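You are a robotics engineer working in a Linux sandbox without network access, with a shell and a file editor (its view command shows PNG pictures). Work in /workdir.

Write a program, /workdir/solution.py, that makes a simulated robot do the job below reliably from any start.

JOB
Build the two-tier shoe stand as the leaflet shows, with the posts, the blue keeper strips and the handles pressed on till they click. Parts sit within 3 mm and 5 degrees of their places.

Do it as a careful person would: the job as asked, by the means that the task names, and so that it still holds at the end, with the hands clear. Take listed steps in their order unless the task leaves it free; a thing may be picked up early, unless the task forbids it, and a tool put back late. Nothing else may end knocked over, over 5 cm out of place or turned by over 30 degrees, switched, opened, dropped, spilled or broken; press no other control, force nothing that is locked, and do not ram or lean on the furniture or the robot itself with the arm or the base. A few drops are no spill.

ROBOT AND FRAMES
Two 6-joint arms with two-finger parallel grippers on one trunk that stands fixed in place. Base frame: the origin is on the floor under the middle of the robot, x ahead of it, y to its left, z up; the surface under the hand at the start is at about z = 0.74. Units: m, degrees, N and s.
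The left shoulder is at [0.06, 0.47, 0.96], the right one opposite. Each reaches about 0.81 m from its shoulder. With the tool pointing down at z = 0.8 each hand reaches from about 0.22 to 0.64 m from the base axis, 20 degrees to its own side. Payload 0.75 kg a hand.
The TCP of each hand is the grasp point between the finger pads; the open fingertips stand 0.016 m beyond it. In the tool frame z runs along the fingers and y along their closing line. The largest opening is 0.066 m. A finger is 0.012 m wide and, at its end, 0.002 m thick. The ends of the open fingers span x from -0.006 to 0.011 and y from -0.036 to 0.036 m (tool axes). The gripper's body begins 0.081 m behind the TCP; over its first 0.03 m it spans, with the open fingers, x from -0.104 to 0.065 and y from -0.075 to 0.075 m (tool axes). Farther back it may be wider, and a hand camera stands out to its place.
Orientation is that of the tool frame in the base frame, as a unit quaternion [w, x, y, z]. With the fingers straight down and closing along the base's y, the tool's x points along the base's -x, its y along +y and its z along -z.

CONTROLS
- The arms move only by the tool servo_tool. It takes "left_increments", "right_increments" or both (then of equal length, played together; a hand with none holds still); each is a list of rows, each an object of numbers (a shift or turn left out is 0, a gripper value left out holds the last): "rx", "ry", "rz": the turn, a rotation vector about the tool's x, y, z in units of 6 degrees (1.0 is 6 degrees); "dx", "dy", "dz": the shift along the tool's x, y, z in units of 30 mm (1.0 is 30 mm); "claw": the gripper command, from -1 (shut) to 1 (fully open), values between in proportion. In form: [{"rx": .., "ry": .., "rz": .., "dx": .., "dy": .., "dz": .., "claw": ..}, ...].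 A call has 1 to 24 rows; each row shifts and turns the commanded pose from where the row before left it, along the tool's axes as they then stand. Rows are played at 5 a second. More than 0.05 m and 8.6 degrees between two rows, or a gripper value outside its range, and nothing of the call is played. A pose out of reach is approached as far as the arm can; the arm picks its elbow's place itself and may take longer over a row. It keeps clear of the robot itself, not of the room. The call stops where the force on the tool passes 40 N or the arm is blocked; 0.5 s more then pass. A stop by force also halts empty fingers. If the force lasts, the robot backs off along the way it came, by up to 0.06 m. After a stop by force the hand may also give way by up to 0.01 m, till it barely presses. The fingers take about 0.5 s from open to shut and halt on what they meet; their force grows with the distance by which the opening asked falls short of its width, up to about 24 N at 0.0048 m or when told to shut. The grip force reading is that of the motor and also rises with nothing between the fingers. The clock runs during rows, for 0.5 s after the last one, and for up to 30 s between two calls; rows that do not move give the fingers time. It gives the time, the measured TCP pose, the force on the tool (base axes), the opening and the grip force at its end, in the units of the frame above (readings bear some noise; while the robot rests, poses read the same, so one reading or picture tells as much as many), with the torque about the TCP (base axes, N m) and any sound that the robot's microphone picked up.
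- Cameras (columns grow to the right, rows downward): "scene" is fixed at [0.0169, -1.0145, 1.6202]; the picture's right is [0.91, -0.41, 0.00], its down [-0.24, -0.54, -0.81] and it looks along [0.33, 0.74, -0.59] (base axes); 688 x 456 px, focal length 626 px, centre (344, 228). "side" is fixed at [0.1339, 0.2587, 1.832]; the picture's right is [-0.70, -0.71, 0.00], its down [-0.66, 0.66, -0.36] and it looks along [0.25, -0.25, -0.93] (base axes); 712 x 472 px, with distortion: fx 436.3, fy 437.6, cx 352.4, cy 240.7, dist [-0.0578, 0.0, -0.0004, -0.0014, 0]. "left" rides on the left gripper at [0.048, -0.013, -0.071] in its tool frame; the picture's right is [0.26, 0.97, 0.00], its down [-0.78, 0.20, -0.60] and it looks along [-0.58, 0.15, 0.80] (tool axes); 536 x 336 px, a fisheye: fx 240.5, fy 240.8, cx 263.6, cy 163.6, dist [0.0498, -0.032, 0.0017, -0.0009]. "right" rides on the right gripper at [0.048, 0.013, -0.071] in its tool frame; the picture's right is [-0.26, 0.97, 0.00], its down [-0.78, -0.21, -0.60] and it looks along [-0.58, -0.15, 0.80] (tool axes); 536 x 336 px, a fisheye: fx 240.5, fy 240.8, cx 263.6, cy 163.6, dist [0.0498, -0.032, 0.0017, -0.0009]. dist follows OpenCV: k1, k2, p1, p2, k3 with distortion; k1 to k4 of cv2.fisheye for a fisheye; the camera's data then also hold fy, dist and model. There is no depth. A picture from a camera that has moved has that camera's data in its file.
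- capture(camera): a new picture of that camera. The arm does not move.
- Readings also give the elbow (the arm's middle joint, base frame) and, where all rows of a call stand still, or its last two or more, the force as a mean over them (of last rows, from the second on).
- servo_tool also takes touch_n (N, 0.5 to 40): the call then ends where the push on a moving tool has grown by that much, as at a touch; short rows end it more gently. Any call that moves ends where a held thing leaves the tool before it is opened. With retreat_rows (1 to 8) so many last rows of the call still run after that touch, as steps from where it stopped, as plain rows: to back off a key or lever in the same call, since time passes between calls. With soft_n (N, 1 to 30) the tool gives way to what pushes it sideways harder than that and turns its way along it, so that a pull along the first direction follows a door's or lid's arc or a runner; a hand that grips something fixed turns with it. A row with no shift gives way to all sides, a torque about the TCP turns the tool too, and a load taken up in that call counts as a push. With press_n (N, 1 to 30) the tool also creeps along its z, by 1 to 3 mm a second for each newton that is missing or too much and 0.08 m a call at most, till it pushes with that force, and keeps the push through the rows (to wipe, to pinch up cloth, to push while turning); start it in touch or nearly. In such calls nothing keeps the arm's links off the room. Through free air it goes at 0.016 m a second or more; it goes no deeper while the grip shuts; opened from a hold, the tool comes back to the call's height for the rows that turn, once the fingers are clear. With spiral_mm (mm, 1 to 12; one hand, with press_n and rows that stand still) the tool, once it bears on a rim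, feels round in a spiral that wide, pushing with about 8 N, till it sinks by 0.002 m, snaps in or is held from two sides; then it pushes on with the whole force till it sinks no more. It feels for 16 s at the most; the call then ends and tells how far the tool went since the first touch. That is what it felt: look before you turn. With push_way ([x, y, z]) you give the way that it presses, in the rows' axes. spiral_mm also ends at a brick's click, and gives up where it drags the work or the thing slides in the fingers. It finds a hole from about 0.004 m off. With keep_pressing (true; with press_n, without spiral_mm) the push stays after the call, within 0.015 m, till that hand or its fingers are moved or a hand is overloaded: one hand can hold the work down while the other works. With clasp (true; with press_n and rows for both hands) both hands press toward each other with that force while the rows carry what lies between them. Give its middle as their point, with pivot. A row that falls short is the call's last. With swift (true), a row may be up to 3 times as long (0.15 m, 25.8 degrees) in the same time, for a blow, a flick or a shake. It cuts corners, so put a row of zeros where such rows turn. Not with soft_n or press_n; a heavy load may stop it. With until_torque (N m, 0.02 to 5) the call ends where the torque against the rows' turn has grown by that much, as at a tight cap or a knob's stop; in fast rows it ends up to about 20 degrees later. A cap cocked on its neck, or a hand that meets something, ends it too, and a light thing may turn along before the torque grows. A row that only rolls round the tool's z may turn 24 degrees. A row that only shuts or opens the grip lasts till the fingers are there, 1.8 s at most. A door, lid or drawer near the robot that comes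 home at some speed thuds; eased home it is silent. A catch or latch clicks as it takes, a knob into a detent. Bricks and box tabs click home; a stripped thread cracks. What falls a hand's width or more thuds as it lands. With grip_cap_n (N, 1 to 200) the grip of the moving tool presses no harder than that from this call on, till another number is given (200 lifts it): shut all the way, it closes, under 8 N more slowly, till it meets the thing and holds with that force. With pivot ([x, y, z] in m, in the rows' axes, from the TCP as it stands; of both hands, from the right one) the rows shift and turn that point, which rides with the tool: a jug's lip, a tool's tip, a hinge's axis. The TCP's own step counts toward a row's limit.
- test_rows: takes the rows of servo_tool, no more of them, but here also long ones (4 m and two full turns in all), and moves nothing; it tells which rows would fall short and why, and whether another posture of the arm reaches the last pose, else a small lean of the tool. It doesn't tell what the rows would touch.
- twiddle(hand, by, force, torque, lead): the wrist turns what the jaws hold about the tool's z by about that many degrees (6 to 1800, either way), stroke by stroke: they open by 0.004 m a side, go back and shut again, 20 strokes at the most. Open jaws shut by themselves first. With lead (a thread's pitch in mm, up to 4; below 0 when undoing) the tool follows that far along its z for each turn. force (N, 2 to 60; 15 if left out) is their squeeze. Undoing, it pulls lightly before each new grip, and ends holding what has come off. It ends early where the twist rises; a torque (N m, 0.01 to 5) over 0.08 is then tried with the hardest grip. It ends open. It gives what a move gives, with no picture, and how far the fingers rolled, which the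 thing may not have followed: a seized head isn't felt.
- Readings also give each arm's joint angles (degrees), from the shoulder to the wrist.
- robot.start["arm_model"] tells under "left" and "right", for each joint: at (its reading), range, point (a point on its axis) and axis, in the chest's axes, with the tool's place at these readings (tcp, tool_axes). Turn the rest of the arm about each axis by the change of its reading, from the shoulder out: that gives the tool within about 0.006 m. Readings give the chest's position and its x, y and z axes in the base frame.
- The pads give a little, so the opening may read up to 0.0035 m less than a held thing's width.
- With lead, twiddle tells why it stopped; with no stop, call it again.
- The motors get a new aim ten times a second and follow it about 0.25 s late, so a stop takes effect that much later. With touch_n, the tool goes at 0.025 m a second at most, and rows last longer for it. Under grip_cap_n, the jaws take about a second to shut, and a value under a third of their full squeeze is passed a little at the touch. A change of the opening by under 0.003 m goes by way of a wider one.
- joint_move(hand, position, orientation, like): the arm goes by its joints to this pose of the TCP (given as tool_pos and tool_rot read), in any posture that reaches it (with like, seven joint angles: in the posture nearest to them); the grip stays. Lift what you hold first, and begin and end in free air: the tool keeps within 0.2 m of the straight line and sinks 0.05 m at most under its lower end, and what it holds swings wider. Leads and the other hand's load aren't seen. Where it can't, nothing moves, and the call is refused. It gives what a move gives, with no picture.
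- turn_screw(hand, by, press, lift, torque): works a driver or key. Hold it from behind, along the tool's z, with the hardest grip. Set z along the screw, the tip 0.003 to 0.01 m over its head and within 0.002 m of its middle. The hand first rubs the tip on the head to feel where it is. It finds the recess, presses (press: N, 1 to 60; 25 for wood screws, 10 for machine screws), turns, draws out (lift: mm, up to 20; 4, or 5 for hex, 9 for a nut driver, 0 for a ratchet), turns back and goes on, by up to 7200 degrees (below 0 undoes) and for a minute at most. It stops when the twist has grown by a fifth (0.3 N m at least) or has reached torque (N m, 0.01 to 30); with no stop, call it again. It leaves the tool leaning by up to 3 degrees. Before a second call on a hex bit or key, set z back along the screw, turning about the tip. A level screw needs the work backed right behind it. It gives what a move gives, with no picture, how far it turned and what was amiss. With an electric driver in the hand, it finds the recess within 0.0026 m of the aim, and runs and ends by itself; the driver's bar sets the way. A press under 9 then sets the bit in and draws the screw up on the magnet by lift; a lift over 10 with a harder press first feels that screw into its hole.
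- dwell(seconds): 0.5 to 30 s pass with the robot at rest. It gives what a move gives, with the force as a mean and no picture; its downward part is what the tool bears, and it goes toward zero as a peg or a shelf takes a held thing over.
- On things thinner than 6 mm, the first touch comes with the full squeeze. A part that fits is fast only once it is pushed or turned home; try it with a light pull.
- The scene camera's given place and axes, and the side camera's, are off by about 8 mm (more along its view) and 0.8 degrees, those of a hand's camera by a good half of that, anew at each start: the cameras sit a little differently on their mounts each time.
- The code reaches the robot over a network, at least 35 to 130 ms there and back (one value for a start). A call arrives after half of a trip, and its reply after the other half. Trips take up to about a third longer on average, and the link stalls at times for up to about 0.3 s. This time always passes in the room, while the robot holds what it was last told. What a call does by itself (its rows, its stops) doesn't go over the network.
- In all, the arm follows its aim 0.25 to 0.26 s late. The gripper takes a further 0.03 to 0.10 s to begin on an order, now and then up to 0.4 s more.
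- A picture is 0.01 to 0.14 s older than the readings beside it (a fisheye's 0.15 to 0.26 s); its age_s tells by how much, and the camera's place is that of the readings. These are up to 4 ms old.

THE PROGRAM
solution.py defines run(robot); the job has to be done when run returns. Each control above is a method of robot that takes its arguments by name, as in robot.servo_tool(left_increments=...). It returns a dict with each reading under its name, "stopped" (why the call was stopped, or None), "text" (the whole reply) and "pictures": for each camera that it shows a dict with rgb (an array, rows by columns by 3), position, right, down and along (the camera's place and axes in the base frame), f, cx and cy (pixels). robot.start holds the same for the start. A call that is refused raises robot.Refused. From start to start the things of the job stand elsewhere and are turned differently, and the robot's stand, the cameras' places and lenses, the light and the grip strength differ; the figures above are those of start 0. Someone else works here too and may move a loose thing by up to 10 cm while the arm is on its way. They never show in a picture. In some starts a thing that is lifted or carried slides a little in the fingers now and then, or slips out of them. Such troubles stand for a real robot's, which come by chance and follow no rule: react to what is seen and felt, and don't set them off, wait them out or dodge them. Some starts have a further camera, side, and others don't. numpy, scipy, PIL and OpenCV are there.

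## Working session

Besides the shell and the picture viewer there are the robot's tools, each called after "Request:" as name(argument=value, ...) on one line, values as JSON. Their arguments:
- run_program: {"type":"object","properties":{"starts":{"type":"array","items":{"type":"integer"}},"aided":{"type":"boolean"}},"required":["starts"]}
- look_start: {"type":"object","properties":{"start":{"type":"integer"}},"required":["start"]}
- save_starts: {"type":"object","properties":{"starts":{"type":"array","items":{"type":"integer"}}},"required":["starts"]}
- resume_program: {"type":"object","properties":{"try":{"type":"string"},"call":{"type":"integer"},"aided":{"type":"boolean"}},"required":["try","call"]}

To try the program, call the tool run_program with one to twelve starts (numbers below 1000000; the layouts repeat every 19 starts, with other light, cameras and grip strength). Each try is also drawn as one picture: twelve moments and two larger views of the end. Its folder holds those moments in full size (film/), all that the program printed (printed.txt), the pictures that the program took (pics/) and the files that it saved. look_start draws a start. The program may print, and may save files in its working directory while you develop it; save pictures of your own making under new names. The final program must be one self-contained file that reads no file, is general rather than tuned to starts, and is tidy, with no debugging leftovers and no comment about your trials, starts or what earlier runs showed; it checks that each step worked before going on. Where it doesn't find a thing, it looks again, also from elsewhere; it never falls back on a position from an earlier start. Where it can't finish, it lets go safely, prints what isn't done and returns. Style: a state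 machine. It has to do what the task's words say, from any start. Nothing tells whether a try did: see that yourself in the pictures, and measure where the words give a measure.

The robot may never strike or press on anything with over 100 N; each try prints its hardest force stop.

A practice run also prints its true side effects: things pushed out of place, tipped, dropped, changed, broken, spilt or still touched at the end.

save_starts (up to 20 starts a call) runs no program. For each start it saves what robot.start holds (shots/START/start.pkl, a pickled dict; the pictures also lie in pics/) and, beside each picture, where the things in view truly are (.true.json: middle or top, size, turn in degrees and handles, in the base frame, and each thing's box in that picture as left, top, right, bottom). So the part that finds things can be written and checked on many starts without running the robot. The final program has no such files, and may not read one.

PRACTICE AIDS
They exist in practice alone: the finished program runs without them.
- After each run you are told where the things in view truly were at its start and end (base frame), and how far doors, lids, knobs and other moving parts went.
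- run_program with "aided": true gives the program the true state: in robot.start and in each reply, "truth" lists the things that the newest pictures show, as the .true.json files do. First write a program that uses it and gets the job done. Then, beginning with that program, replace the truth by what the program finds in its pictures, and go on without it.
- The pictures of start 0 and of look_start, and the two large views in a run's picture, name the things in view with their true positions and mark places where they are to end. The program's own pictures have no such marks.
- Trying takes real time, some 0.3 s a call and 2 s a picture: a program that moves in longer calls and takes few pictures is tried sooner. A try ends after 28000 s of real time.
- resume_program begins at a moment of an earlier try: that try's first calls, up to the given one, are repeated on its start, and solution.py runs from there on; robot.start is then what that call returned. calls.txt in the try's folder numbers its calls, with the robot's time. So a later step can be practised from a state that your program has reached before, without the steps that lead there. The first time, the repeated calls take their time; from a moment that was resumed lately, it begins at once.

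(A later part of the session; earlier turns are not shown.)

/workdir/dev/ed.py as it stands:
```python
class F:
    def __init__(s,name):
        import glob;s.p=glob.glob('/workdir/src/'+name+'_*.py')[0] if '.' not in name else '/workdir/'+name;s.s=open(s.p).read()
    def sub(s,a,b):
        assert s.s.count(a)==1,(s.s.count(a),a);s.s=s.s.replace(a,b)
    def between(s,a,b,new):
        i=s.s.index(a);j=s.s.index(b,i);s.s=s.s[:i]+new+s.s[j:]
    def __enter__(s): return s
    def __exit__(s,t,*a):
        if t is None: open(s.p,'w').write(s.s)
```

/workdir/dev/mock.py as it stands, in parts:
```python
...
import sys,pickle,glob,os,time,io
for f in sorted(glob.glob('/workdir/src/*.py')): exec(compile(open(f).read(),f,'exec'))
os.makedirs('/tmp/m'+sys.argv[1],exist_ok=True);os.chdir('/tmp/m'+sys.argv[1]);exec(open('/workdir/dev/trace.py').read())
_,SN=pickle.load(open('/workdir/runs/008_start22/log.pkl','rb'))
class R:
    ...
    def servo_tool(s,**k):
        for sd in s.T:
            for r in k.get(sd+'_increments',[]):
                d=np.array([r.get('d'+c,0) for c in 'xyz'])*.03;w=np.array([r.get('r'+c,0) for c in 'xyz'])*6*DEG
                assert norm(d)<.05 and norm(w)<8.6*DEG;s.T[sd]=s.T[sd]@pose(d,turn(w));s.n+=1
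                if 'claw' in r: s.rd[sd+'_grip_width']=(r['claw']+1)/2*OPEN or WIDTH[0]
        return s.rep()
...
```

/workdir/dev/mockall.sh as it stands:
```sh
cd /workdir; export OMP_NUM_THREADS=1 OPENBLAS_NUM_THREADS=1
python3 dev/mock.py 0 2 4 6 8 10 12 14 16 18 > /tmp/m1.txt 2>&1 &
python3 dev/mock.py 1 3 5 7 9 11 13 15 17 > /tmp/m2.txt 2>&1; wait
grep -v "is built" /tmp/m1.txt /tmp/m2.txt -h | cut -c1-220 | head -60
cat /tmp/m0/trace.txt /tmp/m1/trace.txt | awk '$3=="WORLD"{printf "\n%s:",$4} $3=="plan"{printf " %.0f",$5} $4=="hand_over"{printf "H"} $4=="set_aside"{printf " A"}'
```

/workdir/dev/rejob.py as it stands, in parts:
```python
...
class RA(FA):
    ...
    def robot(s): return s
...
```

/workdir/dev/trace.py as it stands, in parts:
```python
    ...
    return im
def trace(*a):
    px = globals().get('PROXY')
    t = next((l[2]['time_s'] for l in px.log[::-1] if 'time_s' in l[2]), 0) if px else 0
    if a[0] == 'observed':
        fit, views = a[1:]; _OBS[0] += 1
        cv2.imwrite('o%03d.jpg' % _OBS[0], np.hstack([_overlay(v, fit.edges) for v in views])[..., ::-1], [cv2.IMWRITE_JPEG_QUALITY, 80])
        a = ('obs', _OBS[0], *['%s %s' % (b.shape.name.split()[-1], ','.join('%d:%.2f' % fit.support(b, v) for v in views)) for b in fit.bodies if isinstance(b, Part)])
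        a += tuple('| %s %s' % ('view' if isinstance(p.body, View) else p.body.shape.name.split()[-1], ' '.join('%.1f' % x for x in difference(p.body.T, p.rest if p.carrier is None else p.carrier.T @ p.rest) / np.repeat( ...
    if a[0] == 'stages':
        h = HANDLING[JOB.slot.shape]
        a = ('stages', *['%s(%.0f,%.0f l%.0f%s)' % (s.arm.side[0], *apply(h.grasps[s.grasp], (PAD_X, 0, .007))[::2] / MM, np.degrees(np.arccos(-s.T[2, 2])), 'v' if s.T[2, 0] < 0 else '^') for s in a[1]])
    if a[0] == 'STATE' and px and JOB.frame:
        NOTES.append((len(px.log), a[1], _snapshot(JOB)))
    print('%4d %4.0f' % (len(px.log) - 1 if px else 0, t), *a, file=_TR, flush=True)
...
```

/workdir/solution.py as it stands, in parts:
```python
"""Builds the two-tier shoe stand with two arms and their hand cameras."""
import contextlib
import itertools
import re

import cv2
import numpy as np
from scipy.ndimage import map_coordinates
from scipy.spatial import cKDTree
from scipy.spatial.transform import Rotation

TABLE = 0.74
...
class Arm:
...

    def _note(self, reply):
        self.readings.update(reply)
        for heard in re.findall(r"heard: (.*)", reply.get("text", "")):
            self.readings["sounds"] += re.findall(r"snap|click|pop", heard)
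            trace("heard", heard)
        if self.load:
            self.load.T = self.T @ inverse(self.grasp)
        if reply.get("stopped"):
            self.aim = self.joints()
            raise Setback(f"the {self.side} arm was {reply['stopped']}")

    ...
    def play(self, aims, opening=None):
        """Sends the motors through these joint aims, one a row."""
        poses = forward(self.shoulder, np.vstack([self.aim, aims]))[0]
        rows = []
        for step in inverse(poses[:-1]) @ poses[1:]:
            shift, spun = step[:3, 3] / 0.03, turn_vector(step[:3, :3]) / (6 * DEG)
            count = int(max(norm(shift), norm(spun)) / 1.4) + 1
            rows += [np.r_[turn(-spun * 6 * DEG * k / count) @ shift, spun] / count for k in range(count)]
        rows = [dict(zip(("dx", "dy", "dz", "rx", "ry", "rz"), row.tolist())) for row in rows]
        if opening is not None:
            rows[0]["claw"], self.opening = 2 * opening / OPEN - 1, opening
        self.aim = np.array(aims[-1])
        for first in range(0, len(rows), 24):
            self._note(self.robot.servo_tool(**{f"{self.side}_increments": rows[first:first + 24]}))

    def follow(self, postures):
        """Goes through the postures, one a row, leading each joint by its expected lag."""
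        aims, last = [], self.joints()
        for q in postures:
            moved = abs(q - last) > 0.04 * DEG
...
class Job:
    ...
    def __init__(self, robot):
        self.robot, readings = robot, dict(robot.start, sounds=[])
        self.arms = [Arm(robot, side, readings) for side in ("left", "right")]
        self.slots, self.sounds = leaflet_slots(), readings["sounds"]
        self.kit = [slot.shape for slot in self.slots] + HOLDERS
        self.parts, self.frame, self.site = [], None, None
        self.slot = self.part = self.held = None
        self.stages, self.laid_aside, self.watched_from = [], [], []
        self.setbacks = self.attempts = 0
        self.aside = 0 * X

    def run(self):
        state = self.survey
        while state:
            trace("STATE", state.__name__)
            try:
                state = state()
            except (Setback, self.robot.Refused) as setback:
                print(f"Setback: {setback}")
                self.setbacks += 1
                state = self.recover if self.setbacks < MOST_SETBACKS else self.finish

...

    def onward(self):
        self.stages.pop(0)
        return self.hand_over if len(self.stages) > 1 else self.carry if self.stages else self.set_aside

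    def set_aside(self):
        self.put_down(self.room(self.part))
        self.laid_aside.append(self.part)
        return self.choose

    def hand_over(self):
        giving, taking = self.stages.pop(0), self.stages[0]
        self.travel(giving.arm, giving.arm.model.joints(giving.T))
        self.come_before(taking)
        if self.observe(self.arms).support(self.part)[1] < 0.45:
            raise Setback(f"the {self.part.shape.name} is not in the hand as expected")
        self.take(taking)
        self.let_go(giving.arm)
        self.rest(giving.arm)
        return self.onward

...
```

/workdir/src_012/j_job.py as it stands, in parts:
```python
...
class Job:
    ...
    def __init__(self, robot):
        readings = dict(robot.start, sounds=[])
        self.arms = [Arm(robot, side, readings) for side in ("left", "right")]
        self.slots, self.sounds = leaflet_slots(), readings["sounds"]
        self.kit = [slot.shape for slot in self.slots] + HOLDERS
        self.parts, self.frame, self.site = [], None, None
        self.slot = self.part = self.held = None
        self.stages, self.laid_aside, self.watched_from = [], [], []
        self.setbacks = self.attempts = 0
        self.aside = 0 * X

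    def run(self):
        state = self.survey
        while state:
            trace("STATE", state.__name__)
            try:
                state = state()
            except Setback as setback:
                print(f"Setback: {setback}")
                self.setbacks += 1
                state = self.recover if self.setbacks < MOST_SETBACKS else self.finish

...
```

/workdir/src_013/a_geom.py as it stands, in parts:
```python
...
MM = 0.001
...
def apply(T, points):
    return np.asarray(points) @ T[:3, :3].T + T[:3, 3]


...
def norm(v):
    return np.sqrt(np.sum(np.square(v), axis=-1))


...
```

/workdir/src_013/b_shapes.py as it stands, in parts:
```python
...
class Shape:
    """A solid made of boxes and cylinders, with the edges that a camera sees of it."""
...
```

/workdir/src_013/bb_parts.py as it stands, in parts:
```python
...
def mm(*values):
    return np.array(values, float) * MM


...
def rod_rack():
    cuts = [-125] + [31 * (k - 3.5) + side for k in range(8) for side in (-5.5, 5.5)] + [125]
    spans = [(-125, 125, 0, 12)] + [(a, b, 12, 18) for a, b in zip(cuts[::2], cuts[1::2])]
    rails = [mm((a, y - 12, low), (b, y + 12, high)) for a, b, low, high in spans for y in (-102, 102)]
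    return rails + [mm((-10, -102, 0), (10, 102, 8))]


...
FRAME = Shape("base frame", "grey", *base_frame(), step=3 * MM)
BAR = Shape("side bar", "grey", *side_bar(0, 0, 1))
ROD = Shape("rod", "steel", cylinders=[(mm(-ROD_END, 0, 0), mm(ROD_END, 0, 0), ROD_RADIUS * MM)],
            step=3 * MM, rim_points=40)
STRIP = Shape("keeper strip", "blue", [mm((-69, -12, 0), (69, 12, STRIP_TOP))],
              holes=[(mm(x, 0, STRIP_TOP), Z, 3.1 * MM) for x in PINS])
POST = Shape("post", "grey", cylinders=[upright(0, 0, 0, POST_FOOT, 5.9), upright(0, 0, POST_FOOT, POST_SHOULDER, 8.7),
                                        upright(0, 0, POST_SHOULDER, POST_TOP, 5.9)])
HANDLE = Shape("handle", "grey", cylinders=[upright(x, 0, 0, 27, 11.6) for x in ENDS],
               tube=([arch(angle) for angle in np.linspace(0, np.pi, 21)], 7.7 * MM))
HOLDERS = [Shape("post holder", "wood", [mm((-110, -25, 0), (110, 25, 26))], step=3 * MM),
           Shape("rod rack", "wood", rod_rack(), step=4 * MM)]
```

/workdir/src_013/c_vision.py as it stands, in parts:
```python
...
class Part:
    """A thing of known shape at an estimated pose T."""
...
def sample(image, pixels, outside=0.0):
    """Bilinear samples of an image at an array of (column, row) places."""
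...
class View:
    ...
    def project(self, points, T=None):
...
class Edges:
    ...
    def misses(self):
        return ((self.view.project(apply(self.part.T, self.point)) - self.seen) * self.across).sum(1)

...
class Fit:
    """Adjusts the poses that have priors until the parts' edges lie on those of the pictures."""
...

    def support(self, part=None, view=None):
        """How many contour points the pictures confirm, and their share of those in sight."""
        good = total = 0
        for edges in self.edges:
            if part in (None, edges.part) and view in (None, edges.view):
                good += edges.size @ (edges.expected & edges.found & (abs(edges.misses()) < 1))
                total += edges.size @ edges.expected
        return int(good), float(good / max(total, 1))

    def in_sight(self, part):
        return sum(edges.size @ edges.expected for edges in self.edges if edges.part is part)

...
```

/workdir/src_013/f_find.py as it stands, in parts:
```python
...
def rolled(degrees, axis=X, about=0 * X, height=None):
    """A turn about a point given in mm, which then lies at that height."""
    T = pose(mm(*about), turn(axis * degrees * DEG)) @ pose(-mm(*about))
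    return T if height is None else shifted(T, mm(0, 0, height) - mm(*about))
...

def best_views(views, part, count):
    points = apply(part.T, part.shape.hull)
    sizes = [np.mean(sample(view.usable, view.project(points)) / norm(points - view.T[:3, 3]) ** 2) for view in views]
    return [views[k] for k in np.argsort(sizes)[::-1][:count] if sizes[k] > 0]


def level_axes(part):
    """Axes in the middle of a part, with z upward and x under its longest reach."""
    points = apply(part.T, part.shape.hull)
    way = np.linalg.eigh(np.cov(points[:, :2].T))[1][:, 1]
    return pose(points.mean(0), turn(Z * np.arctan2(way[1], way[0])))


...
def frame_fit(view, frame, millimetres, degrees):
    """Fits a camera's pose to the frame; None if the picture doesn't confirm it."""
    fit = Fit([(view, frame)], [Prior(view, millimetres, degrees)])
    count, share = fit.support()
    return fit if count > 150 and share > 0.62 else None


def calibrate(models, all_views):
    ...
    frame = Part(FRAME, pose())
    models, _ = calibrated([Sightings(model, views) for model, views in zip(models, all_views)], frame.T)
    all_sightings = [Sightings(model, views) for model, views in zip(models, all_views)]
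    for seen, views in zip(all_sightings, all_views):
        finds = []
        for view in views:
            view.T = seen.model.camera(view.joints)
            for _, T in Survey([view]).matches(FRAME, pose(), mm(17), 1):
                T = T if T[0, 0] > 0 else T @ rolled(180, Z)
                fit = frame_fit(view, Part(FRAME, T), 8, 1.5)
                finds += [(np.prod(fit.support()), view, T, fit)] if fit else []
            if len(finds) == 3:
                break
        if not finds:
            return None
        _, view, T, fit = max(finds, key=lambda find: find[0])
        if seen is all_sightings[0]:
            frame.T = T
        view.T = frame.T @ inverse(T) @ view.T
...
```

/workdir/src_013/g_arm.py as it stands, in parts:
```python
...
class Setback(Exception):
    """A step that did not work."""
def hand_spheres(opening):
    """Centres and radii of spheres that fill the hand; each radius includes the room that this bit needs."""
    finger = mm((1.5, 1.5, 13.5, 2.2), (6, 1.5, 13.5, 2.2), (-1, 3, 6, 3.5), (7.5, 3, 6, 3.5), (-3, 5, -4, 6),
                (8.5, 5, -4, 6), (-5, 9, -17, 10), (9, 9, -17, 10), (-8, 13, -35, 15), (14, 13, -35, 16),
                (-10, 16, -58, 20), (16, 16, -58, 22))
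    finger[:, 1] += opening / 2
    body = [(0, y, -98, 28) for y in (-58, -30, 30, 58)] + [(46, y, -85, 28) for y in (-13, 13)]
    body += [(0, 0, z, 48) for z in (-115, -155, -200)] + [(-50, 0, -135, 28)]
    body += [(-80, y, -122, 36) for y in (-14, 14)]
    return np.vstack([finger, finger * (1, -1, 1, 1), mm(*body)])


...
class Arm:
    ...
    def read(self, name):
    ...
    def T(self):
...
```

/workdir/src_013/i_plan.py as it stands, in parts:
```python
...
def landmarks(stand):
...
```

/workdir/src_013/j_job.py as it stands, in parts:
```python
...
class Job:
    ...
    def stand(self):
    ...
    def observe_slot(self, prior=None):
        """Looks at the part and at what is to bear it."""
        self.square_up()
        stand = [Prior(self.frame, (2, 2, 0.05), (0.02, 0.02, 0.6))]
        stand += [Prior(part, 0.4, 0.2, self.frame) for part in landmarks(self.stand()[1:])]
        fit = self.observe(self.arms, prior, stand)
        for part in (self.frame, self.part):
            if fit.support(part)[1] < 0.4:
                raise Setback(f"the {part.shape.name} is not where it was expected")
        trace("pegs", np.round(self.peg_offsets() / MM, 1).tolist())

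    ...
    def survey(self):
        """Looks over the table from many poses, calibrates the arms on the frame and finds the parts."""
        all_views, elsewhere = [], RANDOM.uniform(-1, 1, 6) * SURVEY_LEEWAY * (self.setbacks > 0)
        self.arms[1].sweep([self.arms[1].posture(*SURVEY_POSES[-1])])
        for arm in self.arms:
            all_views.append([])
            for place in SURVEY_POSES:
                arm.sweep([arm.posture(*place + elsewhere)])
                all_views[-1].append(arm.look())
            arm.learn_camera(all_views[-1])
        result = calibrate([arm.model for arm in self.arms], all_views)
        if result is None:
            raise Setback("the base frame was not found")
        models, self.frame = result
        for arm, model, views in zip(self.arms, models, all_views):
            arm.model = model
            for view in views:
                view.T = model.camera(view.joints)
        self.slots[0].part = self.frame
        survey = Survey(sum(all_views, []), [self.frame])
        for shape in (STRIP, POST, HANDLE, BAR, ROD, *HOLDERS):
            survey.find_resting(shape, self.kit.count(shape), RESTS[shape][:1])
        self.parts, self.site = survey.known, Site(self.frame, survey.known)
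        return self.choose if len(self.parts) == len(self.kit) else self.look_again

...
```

View /workdir/v/m.png

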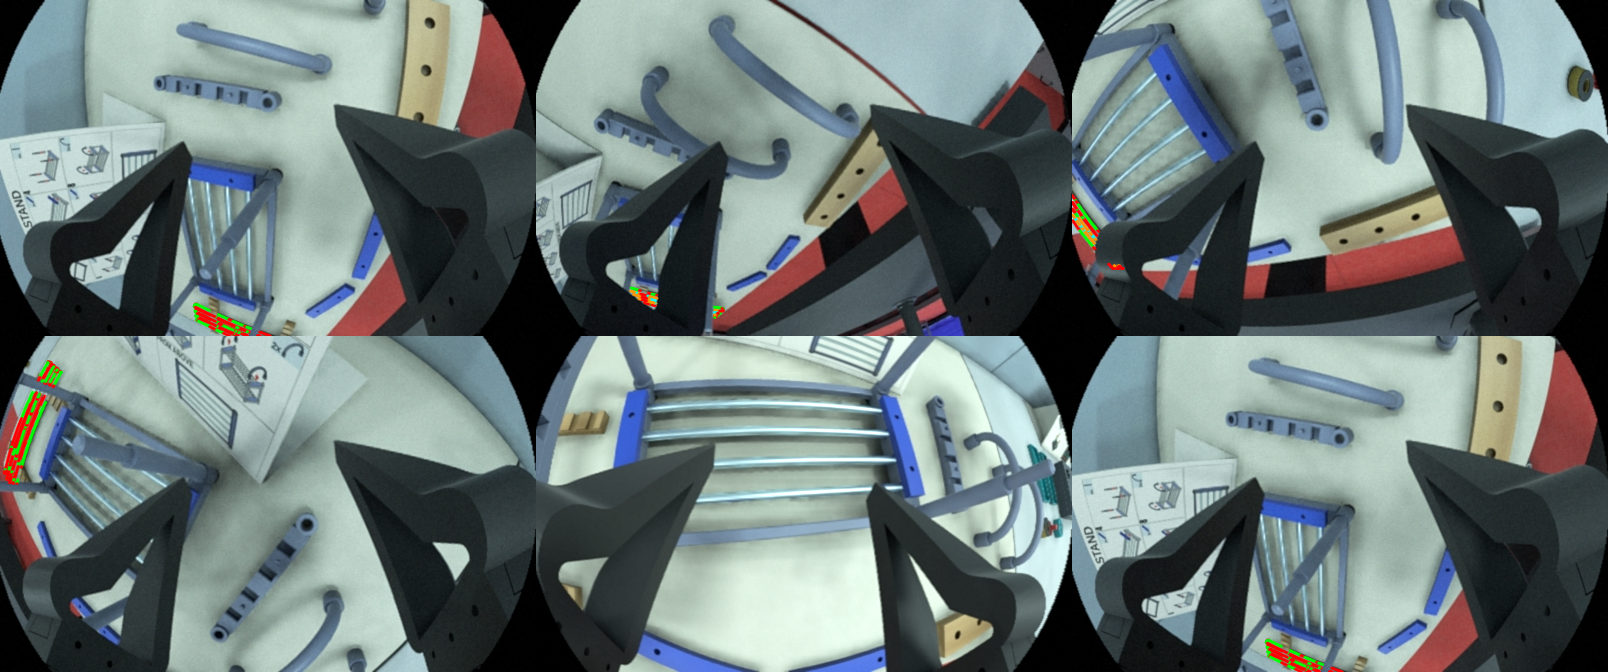

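```bash
cd /workdir; python3 - <<'E'
exec(open('dev/ed.py').read())
with F('c') as f:
    f.between('''    def support(self, part=None, view=None):''','''    def in_sight''','''    def support(self, *parts):
        """How many of the parts' contour points the pictures confirm, and their share of those in sight."""
        good = sum(edges.size @ (edges.expected & edges.found & (abs(edges.misses()) < 1))
                   for edges in self.edges if edges.part in parts)
        return int(good), good / max(sum(map(self.in_sight, parts)), 1)

''')
with F('f') as f:
    f.between('''def best_views''','''def level_axes''','''def best_views(views, part, count):
    """The views that show most of a part from close by; distant ones tell nothing."""
    points = apply(part.T, part.shape.hull)
    distances = [norm(points - view.T[:3, 3]) for view in views]
    sizes = [np.mean(sample(view.usable, view.project(points)) * (far < 0.5) / far ** 2)
             for view, far in zip(views, distances)]
    return [views[k] for k in np.argsort(sizes)[::-1][:count] if sizes[k] > 0]


''')
    f.sub("count, share = fit.support()","count, share = fit.support(frame)")
    f.sub('''                T = T if T[0, 0] > 0 else T @ rolled(180, Z)
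                fit = frame_fit(view, Part(FRAME, T), 8, 1.5)
                finds += [(np.prod(fit.support()), view, T, fit)] if fit else []''','''                guess = Part(FRAME, T if T[0, 0] > 0 else T @ rolled(180, Z))
                fit = frame_fit(view, guess, 8, 1.5)
                finds += [(np.prod(fit.support(guess)), view, guess.T, fit)] if fit else []''')
with F('g') as f:
    f.sub('''    body += [(-80, y, -122, 36) for y in (-14, 14)]''','''    body += [(-80, y, -122, 36) for y in (-14, 14)] + [(0, y, -84, 16) for y in (-64, 64)]''')
with F('j') as f:
    f.sub('''        for part in (self.frame, self.part):
            if fit.support(part)[1] < 0.4:
                raise Setback(f"the {part.shape.name} is not where it was expected")
''','''        for name, parts in (("stand", landmarks(self.stand())), (self.part.shape.name, [self.part])):
            if fit.support(*parts)[1] < 0.4:
                raise Setback(f"the {name} is not where it was expected")
''')
with F('dev/trace.py') as f:
    f.sub("fit.support(b, v) for v in views","_support(fit, b, v) for v in views")
    f.sub("def trace(*a):","""def _support(fit, part, view):
    one = Fit.__new__(Fit); one.edges = [e for e in fit.edges if e.view is view]
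    return one.support(part)
def trace(*a):""")
E
grep -n "support(" src/*.py | cut -c1-140; export OMP_NUM_THREADS=1 OPENBLAS_NUM_THREADS=1; (timeout 560 python3 dev/tsurvey.py 013 > /tmp/f1.txt 2>&1 & timeout 560 python3 dev/tsurvey.py 012 > /tmp/f2.txt 2>&1; wait); cat /tmp/f1.txt /tmp/f2.txt | cut -c1-160
```

```text
src/c_vision.py:314:    def support(self, *parts):
src/f_find.py:84:        count, share = fit.support(part)
src/f_find.py:215:    count, share = fit.support(frame)
src/f_find.py:231:                finds += [(np.prod(fit.support(guess)), view, guess.T, fit)] if fit else []
src/j_job.py:151:            if fit.support(*parts)[1] < 0.4:
src/j_job.py:296:        if fit.support(part)[1] < (0.4 if part.shape is POST else 0.55):
src/j_job.py:318:        if self.observe(self.arms).support(self.part)[1] < 0.45:
013_1001 trip 4/4 sc0.82 sh0.98 d0 up1.00 alt0.86 | post 4/4 sc0.44 sh0.65 d0 up1.00 alt0.42 | ndle 2/2 sc0.52 sh0.97 d1 up1.00 |  bar 2/2 sc0.64 sh0.97 d0 up1.
013_1002 trip 4/4 sc0.83 sh0.97 d0 up1.00 alt0.86 | post 4/4 sc0.42 sh0.51 d0 up1.00 alt0.44 | ndle 2/2 sc0.47 sh0.98 d0 up1.00 |  bar 2/2 sc0.69 sh0.98 d0 up1.
013_1003 trip 4/4 sc0.78 sh0.85 d0 up1.00 alt0.88 | post 4/4 sc0.42 sh0.53 d0 up1.00 alt0.55 | ndle 2/2 sc0.41 sh0.99 d0 up1.00 |  bar 2/2 sc0.68 sh0.97 d0 up1.
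013_1004 trip 4/4 sc0.83 sh0.98 d0 up1.00 alt0.85 | post 4/4 sc0.41 sh0.61 d0 up1.00 alt0.52 | ndle 2/2 sc0.55 sh0.99 d0 up1.00 |  bar 2/2 sc0.73 sh0.97 d0 up1.
013_1005 trip 4/4 sc0.81 sh0.98 d1 up1.00 alt0.87 | post 4/4 sc0.40 sh0.71 d0 up1.00 alt0.49 | ndle 2/2 sc0.52 sh0.94 d1 up1.00 |  bar 2/2 sc0.68 sh0.98 d1 up1.
013_1006 trip 4/4 sc0.81 sh0.98 d0 up1.00 alt0.88 | post 4/4 sc0.44 sh0.67 d0 up1.00 alt0.48 | ndle 2/2 sc0.55 sh0.93 d0 up1.00 |  bar 2/2 sc0.72 sh0.97 d0 up1.
013_1007 trip 4/4 sc0.80 sh0.87 d0 up1.00 alt0.86 | post 4/4 sc0.44 sh0.64 d0 up1.00 alt0.49 | ndle 2/2 sc0.55 sh0.96 d0 up1.00 |  bar 2/2 sc0.68 sh0.98 d0 up1.
013_1008 trip 4/4 sc0.83 sh0.98 d0 up1.00 alt0.86 | post 4/4 sc0.43 sh0.73 d1 up1.00 alt0.48 | ndle 2/2 sc0.57 sh0.95 d0 up1.00 |  bar 2/2 sc0.67 sh0.99 d0 up1.
013_1009 trip 4/4 sc0.81 sh0.93 d0 up1.00 alt0.86 | post 4/4 sc0.37 sh0.54 d54 up1.00 alt0.79 | ndle 2/2 sc0.53 sh0.90 d0 up1.00 |  bar 2/2 sc0.69 sh0.88 d0 up1
013_1010 trip 4/4 sc0.84 sh0.97 d0 up1.00 alt0.87 | post 4/4 sc0.46 sh0.67 d1 up1.00 alt0.44 | ndle 2/2 sc0.49 sh0.95 d1 up1.00 |  bar 2/2 sc0.69 sh0.96 d1 up1.
013_1011 trip 4/4 sc0.75 sh0.97 d0 up1.00 alt0.87 | post 4/4 sc0.45 sh0.69 d0 up1.00 alt0.52 | ndle 2/2 sc0.56 sh0.89 d0 up1.00 |  bar 2/2 sc0.70 sh0.98 d0 up1.
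013_75 trip 4/4 sc0.75 sh0.97 d0 up1.00 alt0.87 | post 4/4 sc0.42 sh0.64 d0 up1.00 alt0.49 | ndle 2/2 sc0.54 sh0.94 d0 up1.00 |  bar 2/2 sc0.72 sh0.98 d0 up1.00
012_78 trip 4/4 sc0.81 sh0.93 d0 up1.00 alt0.88 | post 4/4 sc0.44 sh0.70 d0 up1.00 alt0.52 | ndle 2/2 sc0.49 sh0.89 d0 up1.00 |  bar 2/2 sc0.69 sh0.81 d0 up1.00
012_82 trip 4/4 sc0.72 sh0.82 d0 up1.00 alt0.87 | post 4/4 sc0.42 sh0.68 d0 up1.00 alt0.62 | ndle 2/2 sc0.58 sh0.87 d0 up1.00 |  bar 2/2 sc0.78 sh0.99 d0 up1.00
012_84 trip 4/4 sc0.85 sh0.98 d0 up1.00 alt0.87 | post 4/4 sc0.43 sh0.72 d0 up1.00 alt0.57 | ndle 2/2 sc0.49 sh0.96 d0 up1.00 |  bar 2/2 sc0.70 sh0.99 d0 up1.00
012_85 trip 4/4 sc0.75 sh0.96 d0 up1.00 alt0.86 | post 4/4 sc0.46 sh0.79 d0 up1.00 alt0.61 | ndle 2/2 sc0.61 sh0.93 d1 up1.00 |  bar 2/2 sc0.73 sh0.99 d0 up1.00
012_86 trip 4/4 sc0.76 sh0.95 d0 up1.00 alt0.87 | post 4/4 sc0.45 sh0.63 d0 up1.00 alt0.50 | ndle 2/2 sc0.56 sh0.90 d0 up1.00 |  bar 2/2 sc0.74 sh0.97 d0 up1.00
012_87 trip 4/4 sc0.85 sh0.97 d0 up1.00 alt0.88 | post 4/4 sc0.42 sh0.65 d0 up1.00 alt0.56 | ndle 2/2 sc0.44 sh0.99 d0 up1.00 |  bar 2/2 sc0.71 sh0.98 d0 up1.00
012_88 trip 4/4 sc0.82 sh0.96 d0 up1.00 alt0.86 | post 4/4 sc0.43 sh0.66 d0 up1.00 alt0.57 | ndle 2/2 sc0.56 sh0.94 d0 up1.00 |  bar 2/2 sc0.68 sh0.78 d0 up1.00
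012_89 trip 4/4 sc0.83 sh0.98 d0 up1.00 alt0.87 | post 4/4 sc0.44 sh0.66 d0 up1.00 alt0.45 | ndle 2/2 sc0.53 sh0.96 d0 up1.00 |  bar 2/2 sc0.61 sh0.97 d1 up1.00
012_90 trip 4/4 sc0.83 sh0.97 d0 up1.00 alt0.86 | post 4/4 sc0.42 sh0.59 d0 up1.00 alt0.47 | ndle 2/2 sc0.57 sh0.98 d0 up1.00 |  bar 2/2 sc0.67 sh0.98 d0 up1.00
012_91 trip 4/4 sc0.82 sh0.97 d1 up1.00 alt0.87 | post 4/4 sc0.41 sh0.64 d0 up1.00 alt0.53 | ndle 2/2 sc0.48 sh0.99 d1 up1.00 |  bar 2/2 sc0.67 sh0.98 d1 up1.00
012_92 trip 4/4 sc0.83 sh0.99 d0 up1.00 alt0.86 | post 4/4 sc0.44 sh0.64 d0 up1.00 alt0.49 | ndle 2/2 sc0.58 sh0.97 d0 up1.00 |  bar 2/2 sc0.70 sh0.98 d0 up1.00
012_94 trip 4/4 sc0.82 sh0.97 d0 up1.00 alt0.88 | post 4/4 sc0.44 sh0.67 d0 up1.00 alt0.49 | ndle 2/2 sc0.55 sh0.94 d0 up1.00 |  bar 2/2 sc0.73 sh0.97 d0 up1.00
```

```bash
cd /workdir; cut -c160-330 /tmp/f1.txt | head -12; cat dev/tsurvey.py; for s in 1002 1003 1009; do echo == $s; awk '$1<60' runs/013_start$s/trace.txt | grep "stock post \["; done
```

```text
.00 alt0.84 | rod 8/8 sc0.46 sh0.80 d0 up1.00 | lder 1/1 sc0.76 sh0.90 d0 up1.00 | rack 1/1 sc0.58 sh0.75 d0 up1.00 35s
.00 alt0.84 | rod 8/8 sc0.42 sh0.85 d1 up1.00 | lder 1/1 sc0.74 sh0.90 d0 up1.00 | rack 1/1 sc0.54 sh0.72 d0 up1.00 34s
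.00 alt0.84 | rod 8/8 sc0.48 sh0.78 d1 up1.00 | lder 1/1 sc0.74 sh0.91 d0 up1.00 | rack 1/1 sc0.58 sh0.73 d0 up1.00 30s
.00 alt0.82 | rod 8/8 sc0.46 sh0.89 d4 up1.00 | lder 1/1 sc0.77 sh0.92 d0 up1.00 | rack 1/1 sc0.55 sh0.74 d0 up1.00 27s
.00 alt0.89 | rod 8/8 sc0.42 sh0.86 d1 up1.00 | lder 1/1 sc0.76 sh0.91 d0 up1.00 | rack 1/1 sc0.55 sh0.73 d0 up1.00 32s
.00 alt0.81 | rod 8/8 sc0.43 sh0.85 d1 up1.00 | lder 1/1 sc0.76 sh0.91 d0 up1.00 | rack 1/1 sc0.54 sh0.72 d0 up1.00 30s
.00 alt0.85 | rod 8/8 sc0.48 sh0.84 d1 up1.00 | lder 1/1 sc0.75 sh0.90 d0 up1.00 | rack 1/1 sc0.56 sh0.70 d0 up1.00 28s
.00 alt0.83 | rod 8/8 sc0.45 sh0.90 d1 up1.00 | lder 1/1 sc0.75 sh0.91 d0 up1.00 | rack 1/1 sc0.56 sh0.72 d0 up1.00 30s
1.00 alt0.88 | rod 8/8 sc0.44 sh0.83 d0 up1.00 | lder 1/1 sc0.75 sh0.90 d0 up1.00 | rack 1/1 sc0.56 sh0.72 d0 up1.00 30s
.00 alt0.86 | rod 8/8 sc0.48 sh0.78 d1 up1.00 | lder 1/1 sc0.73 sh0.92 d1 up1.00 | rack 1/1 sc0.55 sh0.73 d0 up1.00 32s
.00 alt0.90 | rod 8/9 sc0.37 sh0.00 d1 up1.00 | lder 1/1 sc0.74 sh0.89 d1 up1.00 | rack 1/1 sc0.49 sh0.66 d0 up1.00 27s
0 alt0.82 | rod 8/8 sc0.44 sh0.86 d0 up1.00 | lder 1/1 sc0.76 sh0.92 d0 up1.00 | rack 1/1 sc0.58 sh0.72 d0 up1.00 26s
exec(open('/workdir/dev/rejob.py').read())
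for run in RUNS(sys.argv[1]):
    path,log,notes=load(run);s=notes[0][2];t=time.time()
    views=[view_at(path,log,s,i) for i in range(3,notes[0][0]) if log[i][0]=='capture'];L=[]
    trace=lambda*a:L.append(a)
    sv=Survey(views,[Part(FRAME,s['parts'][0][1])]);out=[]
    for shape,n in((STRIP,4),(POST,4),(HANDLE,2),(BAR,2),(ROD,8),(HOLDERS[0],1),(HOLDERS[1],1))[int(os.environ.get('FIRST',0)):]:
        L.clear();f=sv.find_resting(shape,n+int(os.environ.get('MORE',0)),RESTS[shape][:1]);sc=[a[1] for a in L if a[0]=='score']
        old=[T[:3,3] for nm,T in s['parts'] if nm==shape.name] or [np.mean([T[:3,3] for nm,T in s['parts'] if nm==shape.name.split()[0]],0)*(1,1,0)+Z*TABLE]
        d=[norm(np.array(old)-p.T[:3,3]).min()/MM for p in f]
        st=[a for a in L if a[0]=='stock'];k=len(LOOK_ALIKES.get(shape,[0]));g=[sorted(st[i:i+k],key=lambda a:-a[5]) for i in range(0,len(st),k)]
        out.append('%s %d/%d sc%.2f sh%.2f d%.0f up%.2f'%(shape.name[-4:],len(f),len(sc),sc[-1],min(x[0][4] for x in g),max(d,default=-1),min((p.T[2,2] for p in f),default=0))+(' alt%.2f'%max(x[1][5]/max(x[0][5],1) for x in g) if k>1 else ''))
    print(run,' | '.join(out),'%.0fs'%(time.time()-t),flush=True)
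    if os.environ.get('STRAY'):
        out=[];t=time.time()
        for shape in HANDLING:
            p=[p for p in sv.known if p.shape is shape][-1];s2=Survey(best_views(views,p,5),[q for q in sv.known if q is not p]);L.clear()
            f=s2.find(shape,1,s2.strays(shape),STRAY_DOUBT)
            out.append(shape.name[-4:]+' '+str([a[1] for a in L if a[0]=='score']).replace('np.float64','')+(str(np.round(difference(HANDLING[shape].twin_near(f[0].T,p.T),p.T)/np.repeat([MM,DEG],3)).astype(int).tolist()) if f else ' none'))
        print('    ',' | '.join(out),'%.0fs'%(time.time()-t),flush=True)
== 1002
  52   76 stock post [ 297. -416.  746.] 378 0.7 281
  52   76 stock post [ 297. -416.  926.] 264 0.49 128
  52   76 stock post [ 317. -307.  746.] 240 0.51 179
  52   76 stock post [ 317. -308.  926.] 149 0.31 4
  52   76 stock post [ 328. -253.  746.] 328 0.76 299
  52   76 stock post [ 327. -253.  926.] 230 0.54 121
  52   76 stock post [ 307. -361.  746.] 333 0.81 265
  52   76 stock post [ 307. -362.  926.] 226 0.55 102
== 1003
  52   76 stock post [ 349. -369.  746.] 299 0.53 214
  52   76 stock post [ 349. -369.  926.] 209 0.37 64
  52   76 stock post [ 352. -314.  746.] 357 0.83 345
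  52   76 stock post [ 352. -314.  926.] 237 0.54 138
  52   76 stock post [ 346. -424.  746.] 299 0.66 235
  52   76 stock post [ 347. -424.  926.] 204 0.46 79
  52   76 stock post [ 343. -479.  746.] 322 0.81 294
  52   76 stock post [ 342. -478.  926.] 235 0.59 159
== 1009
  52   82 stock post [ 310. -153.  746.] 417 0.66 345
  52   82 stock post [ 309. -154.  926.] 284 0.45 152
  52   82 stock post [ 319. -264.  746.] 246 0.42 127
  52   82 stock post [ 320. -264.  926.] 220 0.37 69
  52   82 stock post [ 314. -208.  746.] 230 0.55 194
  52   82 stock post [ 314. -209.  926.] 163 0.39 74
  52   82 stock post [ 323. -317.  746.] 415 0.78 377
  52   82 stock post [ 323. -318.  926.] 275 0.54 168
```

```bash
cd /workdir; python3 - <<'E'
exec(open('dev/ed.py').read())
with F('bb') as f:
    f.between('HOLDERS = [','\n\n','''POST_HOLDER = Shape("post holder", "wood", [mm((-110, -25, 0), (110, 25, 26))], step=3 * MM)
ROD_RACK = Shape("rod rack", "wood", rod_rack(), step=4 * MM)
HOLDERS = [POST_HOLDER, ROD_RACK]''')
with F('j') as f:
    f.sub("(STRIP, POST, HANDLE, BAR, ROD, *HOLDERS)","(STRIP, POST_HOLDER, POST, HANDLE, BAR, ROD, ROD_RACK)")
with F('dev/tsurvey.py') as f:
    f.sub("(STRIP,4),(POST,4),(HANDLE,2),(BAR,2),(ROD,8),(HOLDERS[0],1),(HOLDERS[1],1))[int(os.environ.get('FIRST',0)):]","(STRIP,4),(HOLDERS[0],1),(POST,4),(HANDLE,2),(BAR,2),(ROD,8),(HOLDERS[1],1))[int(os.environ.get('FIRST',0)):int(os.environ.get('LAST',9))]")
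E
tail -5 src/bb_parts.py; export OMP_NUM_THREADS=1 OPENBLAS_NUM_THREADS=1 FIRST=1 LAST=3; (timeout 560 python3 dev/tsurvey.py 013 > /tmp/f1.txt 2>&1 & timeout 560 python3 dev/tsurvey.py 012 > /tmp/f2.txt 2>&1; wait); cat /tmp/f1.txt /tmp/f2.txt | sed 's/up1.00//g' | cut -c1-100
```

```text
POST_HOLDER = Shape("post holder", "wood", [mm((-110, -25, 0), (110, 25, 26))], step=3 * MM)
ROD_RACK = Shape("rod rack", "wood", rod_rack(), step=4 * MM)
HOLDERS = [POST_HOLDER, ROD_RACK]


013_1001 lder 1/1 sc0.42 sh0.72 d0  | post 4/4 sc0.35 sh0.71 d1  alt0.53 4s
013_1002 lder 1/1 sc0.39 sh0.69 d0  | post 4/4 sc0.29 sh0.73 d0  alt0.56 5s
013_1003 lder 1/1 sc0.39 sh0.75 d0  | post 4/4 sc0.34 sh0.69 d0  alt0.55 4s
013_1004 lder 1/1 sc0.39 sh0.72 d0  | post 4/4 sc0.28 sh0.67 d0  alt0.63 4s
013_1005 lder 1/1 sc0.43 sh0.74 d1  | post 3/6 sc0.20 sh0.19 d1  alt0.62 4s
013_1006 lder 1/1 sc0.44 sh0.74 d0  | post 4/5 sc0.26 sh0.33 d0  alt0.60 4s
013_1007 lder 1/1 sc0.39 sh0.73 d0  | post 4/4 sc0.27 sh0.81 d0  alt0.80 3s
013_1008 lder 1/1 sc0.44 sh0.73 d0  | post 3/4 sc0.32 sh0.24 d1  alt0.57 3s
013_1009 lder 1/1 sc0.40 sh0.71 d0  | post 4/4 sc0.27 sh0.73 d54  alt0.70 3s
013_1010 lder 1/1 sc0.40 sh0.74 d1  | post 4/4 sc0.26 sh0.75 d1  alt0.58 4s
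013_1011 lder 1/1 sc0.37 sh0.71 d1  | post 4/4 sc0.30 sh0.78 d0  alt0.63 3s
013_75 lder 1/1 sc0.43 sh0.74 d0  | post 4/5 sc0.25 sh0.28 d0  alt0.59 3s
012_78 lder 1/1 sc0.42 sh0.76 d0  | post 4/4 sc0.30 sh0.79 d1  alt0.69 3s
012_82 lder 1/1 sc0.41 sh0.71 d0  | post 4/4 sc0.35 sh0.75 d0  alt0.63 3s
012_84 lder 1/1 sc0.40 sh0.71 d0  | post 4/4 sc0.32 sh0.82 d0  alt0.68 4s
012_85 lder 1/1 sc0.44 sh0.73 d0  | post 4/4 sc0.34 sh0.78 d0  alt0.67 4s
012_86 lder 1/1 sc0.43 sh0.78 d0  | post 4/4 sc0.34 sh0.83 d0  alt0.58 3s
012_87 lder 1/1 sc0.40 sh0.72 d0  | post 4/4 sc0.20 sh0.77 d1  alt0.68 3s
012_88 lder 1/1 sc0.41 sh0.71 d0  | post 4/4 sc0.26 sh0.68 d2  alt0.60 3s
012_89 lder 1/1 sc0.40 sh0.73 d0  | post 4/4 sc0.31 sh0.73 d1  alt0.56 4s
012_90 lder 1/1 sc0.40 sh0.63 d0  | post 4/4 sc0.35 sh0.65 d0  alt0.57 3s
012_91 lder 1/1 sc0.39 sh0.74 d0  | post 4/4 sc0.31 sh0.69 d1  alt0.53 3s
012_92 lder 1/1 sc0.39 sh0.72 d0  | post 4/4 sc0.29 sh0.71 d0  alt0.57 4s
012_94 lder 1/1 sc0.42 sh0.75 d0  | post 4/5 sc0.26 sh0.31 d0  alt0.62 4s
```

```bash
cd /workdir; sh dev/mockall.sh
```

```text
Still running in the background as job /tmp/bash_jobs.1000/215019c394b7 (pid 7943).
```

```bash
cd /workdir; cp src_013/bb_parts.py src/bb_parts.py; python3 - <<'E'
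exec(open('dev/ed.py').read())
with F('j') as f:
    f.sub("(STRIP, POST_HOLDER, POST, HANDLE, BAR, ROD, ROD_RACK)","(STRIP, POST, HANDLE, BAR, ROD, *HOLDERS)")
with F('dev/tsurvey.py') as f:
    f.sub("(STRIP,4),(HOLDERS[0],1),(POST,4),(HANDLE,2),(BAR,2),(ROD,8),","(STRIP,4),(POST,4),(HANDLE,2),(BAR,2),(ROD,8),(HOLDERS[0],1),")
E
diff -rq src src_013
```

```text
Files src/c_vision.py and src_013/c_vision.py differ
Files src/f_find.py and src_013/f_find.py differ
Files src/g_arm.py and src_013/g_arm.py differ
Files src/j_job.py and src_013/j_job.py differ
```

```bash
cd /workdir; grep -v " rows " /tmp/bash_jobs.1000/215019c394b7/stdout
```

```text
0: 0 0 0 0 0 0 0 0 1 0 10H 2 0 0 0 0 0 0 8H 1
2: 0 0 0 0 0 0 0 0 1 0 12H 8 0 0 0 0 0 1 8H 1
4: 0 0 0 0 1 0 A 0 0 1 0 8H 7 0 0 0 0 2 0 8H 3
6: 0 0 0 0 14H 0 A 0 5 1 0 8H 9 0 0 0 0 10H 0 7H 6
8: 0 0 0 0 0 0 8H 0 0 0 10H 3 0 0 0 0 0 0 8H 0
10: 2 0 0 0 10H 0 A 0 1 3 0 9H 10 0 0 0 0 7 0 8H 3
12: 1 0 0 0 0 0 0 0 2 0 8H 3 0 0 0 0 0 0 8H 0
14: 1 0 0 0 0 0 8H 0 0 0 11H 5 0 0 0 0 0 0 8H 0
16: 3 1 0 0 0 0 4 0 1 0 11H 8 1 0 0 0 0 0 9H 1
18: 0 0 0 0 0 0 1 0 3 0 10H 2 0 0 0 0 1 0 8H 1
1: 0 0 0 0 0 0 1 0 4 0 8H 6 0 0 0 0 1 0 8H 1
3: 1 0 0 0 0 0 9H 0 1 0 8H 3 0 0 0 0 0 0 8H 0
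5: 0 0 0 0 0 0 2 0 1 0 10H 5 0 0 0 0 0 0 8H 1
7: 0 0 0 0 1 0 0 0 2 0 15H A 3 0 0 0 0 1 0 8H 2
9: 0 0 0 0 7 0 A 0 5 0 0 8H 10H 0 0 0 0 5 0 8H 5
11: 1 1 0 0 0 0 1 0 1 0 9H 0 1 0 0 0 0 0 7H 0
13: 7H 3 1 1 0 0 9H 0 0 0 12H 10 1 1 0 0 0 1 8H 0
15: 4 1 1 1 0 0 9H 0 0 0 9H 0 1 0 0 0 0 0 9H 0
17: 0 0 0 0 0 0 1 0 1 0 8H 15HH 0 0 0 0 1 0 7H 1
```

```bash
cd /workdir; python3 - <<'E'
exec(open('dev/ed.py').read())
with F('j') as f:
    f.sub("except (Setback, self.robot.Refused) as setback:","except Setback as setback:")
    f.sub("self.robot, readings = robot, dict(robot.start, sounds=[])","readings = dict(robot.start, sounds=[])")
    f.sub('''    def onward(self):
''','''    def onward(self):
        """Goes on to the plan's next stage."""
''')
    f.sub('''    def set_aside(self):
''','''    def set_aside(self):
        """Lays a part down where it can be picked up when its turn comes."""
''')
    f.sub('''    def hand_over(self):
''','''    def hand_over(self):
        """Passes the part to the other hand."""
''')
with F('g') as f:
    f.sub('''        self.aim = np.array(aims[-1])
        for first in range(0, len(rows), 24):
            self._note(self.robot.servo_tool(**{f"{self.side}_increments": rows[first:first + 24]}))
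''','''        try:
            for first in range(0, len(rows), 24):
                self._note(self.robot.servo_tool(**{f"{self.side}_increments": rows[first:first + 24]}))
        except self.robot.Refused as refusal:
            self._note({"stopped": f"refused a move: {refusal}"})
        self.aim = np.array(aims[-1])
''')
    f.sub('''    def _note(self, reply):
''','''    def _note(self, reply):
        """Keeps a reply's readings and sounds; a call that was stopped is a setback."""
''')
with F('a') as f:
    f.sub('''"""Builds the two-tier shoe stand with two arms and their hand cameras."""
''','''"""Builds the two-tier shoe stand with two arms and their hand cameras.

The hands survey the table, calibrate themselves on the base frame, and find the parts by fitting drawings of them
to the pictures. Then the state machine (Job, at the end) takes the leaflet's parts in their order:

    choose > clear_the_way > plan > pick > (hand_over) > carry > watch > align > insert > press > release

Grips are checked by their width, places by sight and clicks by ear. A step that fails leads by way of recover and
look_again to a new plan, and after too many failures to finish, which reports what isn't done.
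"""
''')
E
cat > dev/final.py <<'E'
import glob,re,ast
s='\n\n\n'.join(open(f).read().strip('\n') for f in sorted(glob.glob('/workdir/src/*.py')))+'\n'
s=re.sub(r'(?m)^ *trace\(.*\n','',s);tree=ast.parse(s);open('/workdir/solution.py','w').write(s)
print(len(s.splitlines()),'lines; trace left:',re.findall(r'(?<!np\.)trace\(',s))
for i,l in enumerate(s.splitlines(),1):
    if len(l)>120: print('long',i,len(l),l.strip())
names=[n.name for n in ast.walk(tree) if isinstance(n,(ast.FunctionDef,ast.ClassDef))]+[t.id for n in tree.body if isinstance(n,ast.Assign) for t in ast.walk(n.targets[0]) if isinstance(t,ast.Name)]
print('unused:',[n for n in names if len(re.findall(r'\b%s\b'%n,s))<2])
loads={n.attr for n in ast.walk(tree) if isinstance(n,ast.Attribute) and isinstance(n.ctx,ast.Load)}
print('unread attrs:',{n.attr for n in ast.walk(tree) if isinstance(n,ast.Attribute) and isinstance(n.ctx,ast.Store)}-loads)
for fn in ast.walk(tree):
    if isinstance(fn,ast.FunctionDef):
        st={n.id for n in ast.walk(fn) if isinstance(n,ast.Name) and isinstance(n.ctx,ast.Store)}|{a.arg for a in fn.args.args};ld={n.id for n in ast.walk(fn) if isinstance(n,ast.Name) and isinstance(n.ctx,ast.Load)}
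        if st-ld-{'_','self'}: print('unused local',fn.name,st-ld-{'_','self'})
E
python3 dev/final.py; grep -nE "open\(|print\(|import |truth" solution.py
```

```text
2127 lines; trace left: []
long 523 124 score += sample(appeal, np.dstack(np.broadcast_arrays(steps @ slopes.T + reach, range(len(slopes))))).sum(1)
long 1299 124 real = np.array([apply(base.part.T @ inverse(base.place) @ self.place, peg) for base, peg in zip(self.bases, pegs)])
long 1415 127 return np.where((above < behind)[..., None, None], shifted(poses, STAND_OFF * Z), backed(poses)), np.minimum(above, behind)
long 1641 125 return sample(arm.clear_sight, arm.lens.project(local, pose())) * ramp(norm(local), 0.6, 0.3) * ramp(steepness, 0.3, 0.7)
long 1726 123 """Loose parts that lie on the stand, or too close to the ones needed now, or where the posts would hem them in."""
unused: []
unread attrs: set()
11:import contextlib
12:import itertools
13:import re
15:import cv2
16:import numpy as np
17:from scipy.ndimage import map_coordinates
18:from scipy.spatial import cKDTree
19:from scipy.spatial.transform import Rotation
1587:def in_the_open(eye, points, spheres):
1606:        weight = edges.size * edges.sureness ** 2 * in_the_open(arm.lens.T[:3, 3], apply(seen.T, edges.point), hand)
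1627:    likely = [k for k in likely if in_the_open(cameras[k, :3, 3], pegs[1], hand).any()][:100]
1687:                print(f"Setback: {setback}")
2123:        print("Not done: " + ", ".join(missing) if missing else "The shoe stand is built.")
```

```bash
cd /workdir && ls && ls src dev && wc -l solution.py && awk 'length>120 {print FILENAME": "FNR": "$0}' src/*.py
```

```text
__pycache__
dev
pics
runs
shots
solution.py
src
src_010
src_011
src_012
src_013
start0
v
dev:
basic.py
build.sh
cap.py
cases.py
dimfit.py
ed.py
env.py
final.py
jm.py
kin.py
layouts.py
logs.py
mock.py
mockall.sh
mockfall.py
models005.pkl
mont.py
ov.py
plot.py
pshapes.py
rejob.py
replay.py
res.pkl
sum.py
tail.py
tpaint.py
tr.sh
trace.py
treach.py
tstock.py
tsurvey.py
world22.pkl
world23.pkl
world25.pkl
world28.pkl
world30.pkl
world34.pkl
world40.pkl
world42.pkl
world45.pkl
world46.pkl
world47.pkl
world48.pkl
world51.pkl
world52.pkl
worlds.pkl

src:
a_geom.py
b_shapes.py
bb_parts.py
c_vision.py
d_kin.py
e_calib.py
f_find.py
g_arm.py
h_kit.py
i_plan.py
j_job.py
2127 solution.py
src/c_vision.py: 234:                 score += sample(appeal, np.dstack(np.broadcast_arrays(steps @ slopes.T + reach, range(len(slopes))))).sum(1)
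src/h_kit.py: 77:         real = np.array([apply(base.part.T @ inverse(base.place) @ self.place, peg) for base, peg in zip(self.bases, pegs)])
src/i_plan.py: 89:     return np.where((above < behind)[..., None, None], shifted(poses, STAND_OFF * Z), backed(poses)), np.minimum(above, behind)
src/i_plan.py: 317:     return sample(arm.clear_sight, arm.lens.project(local, pose())) * ramp(norm(local), 0.6, 0.3) * ramp(steepness, 0.3, 0.7)
src/j_job.py: 73:         """Loose parts that lie on the stand, or too close to the ones needed now, or where the posts would hem them in."""
```

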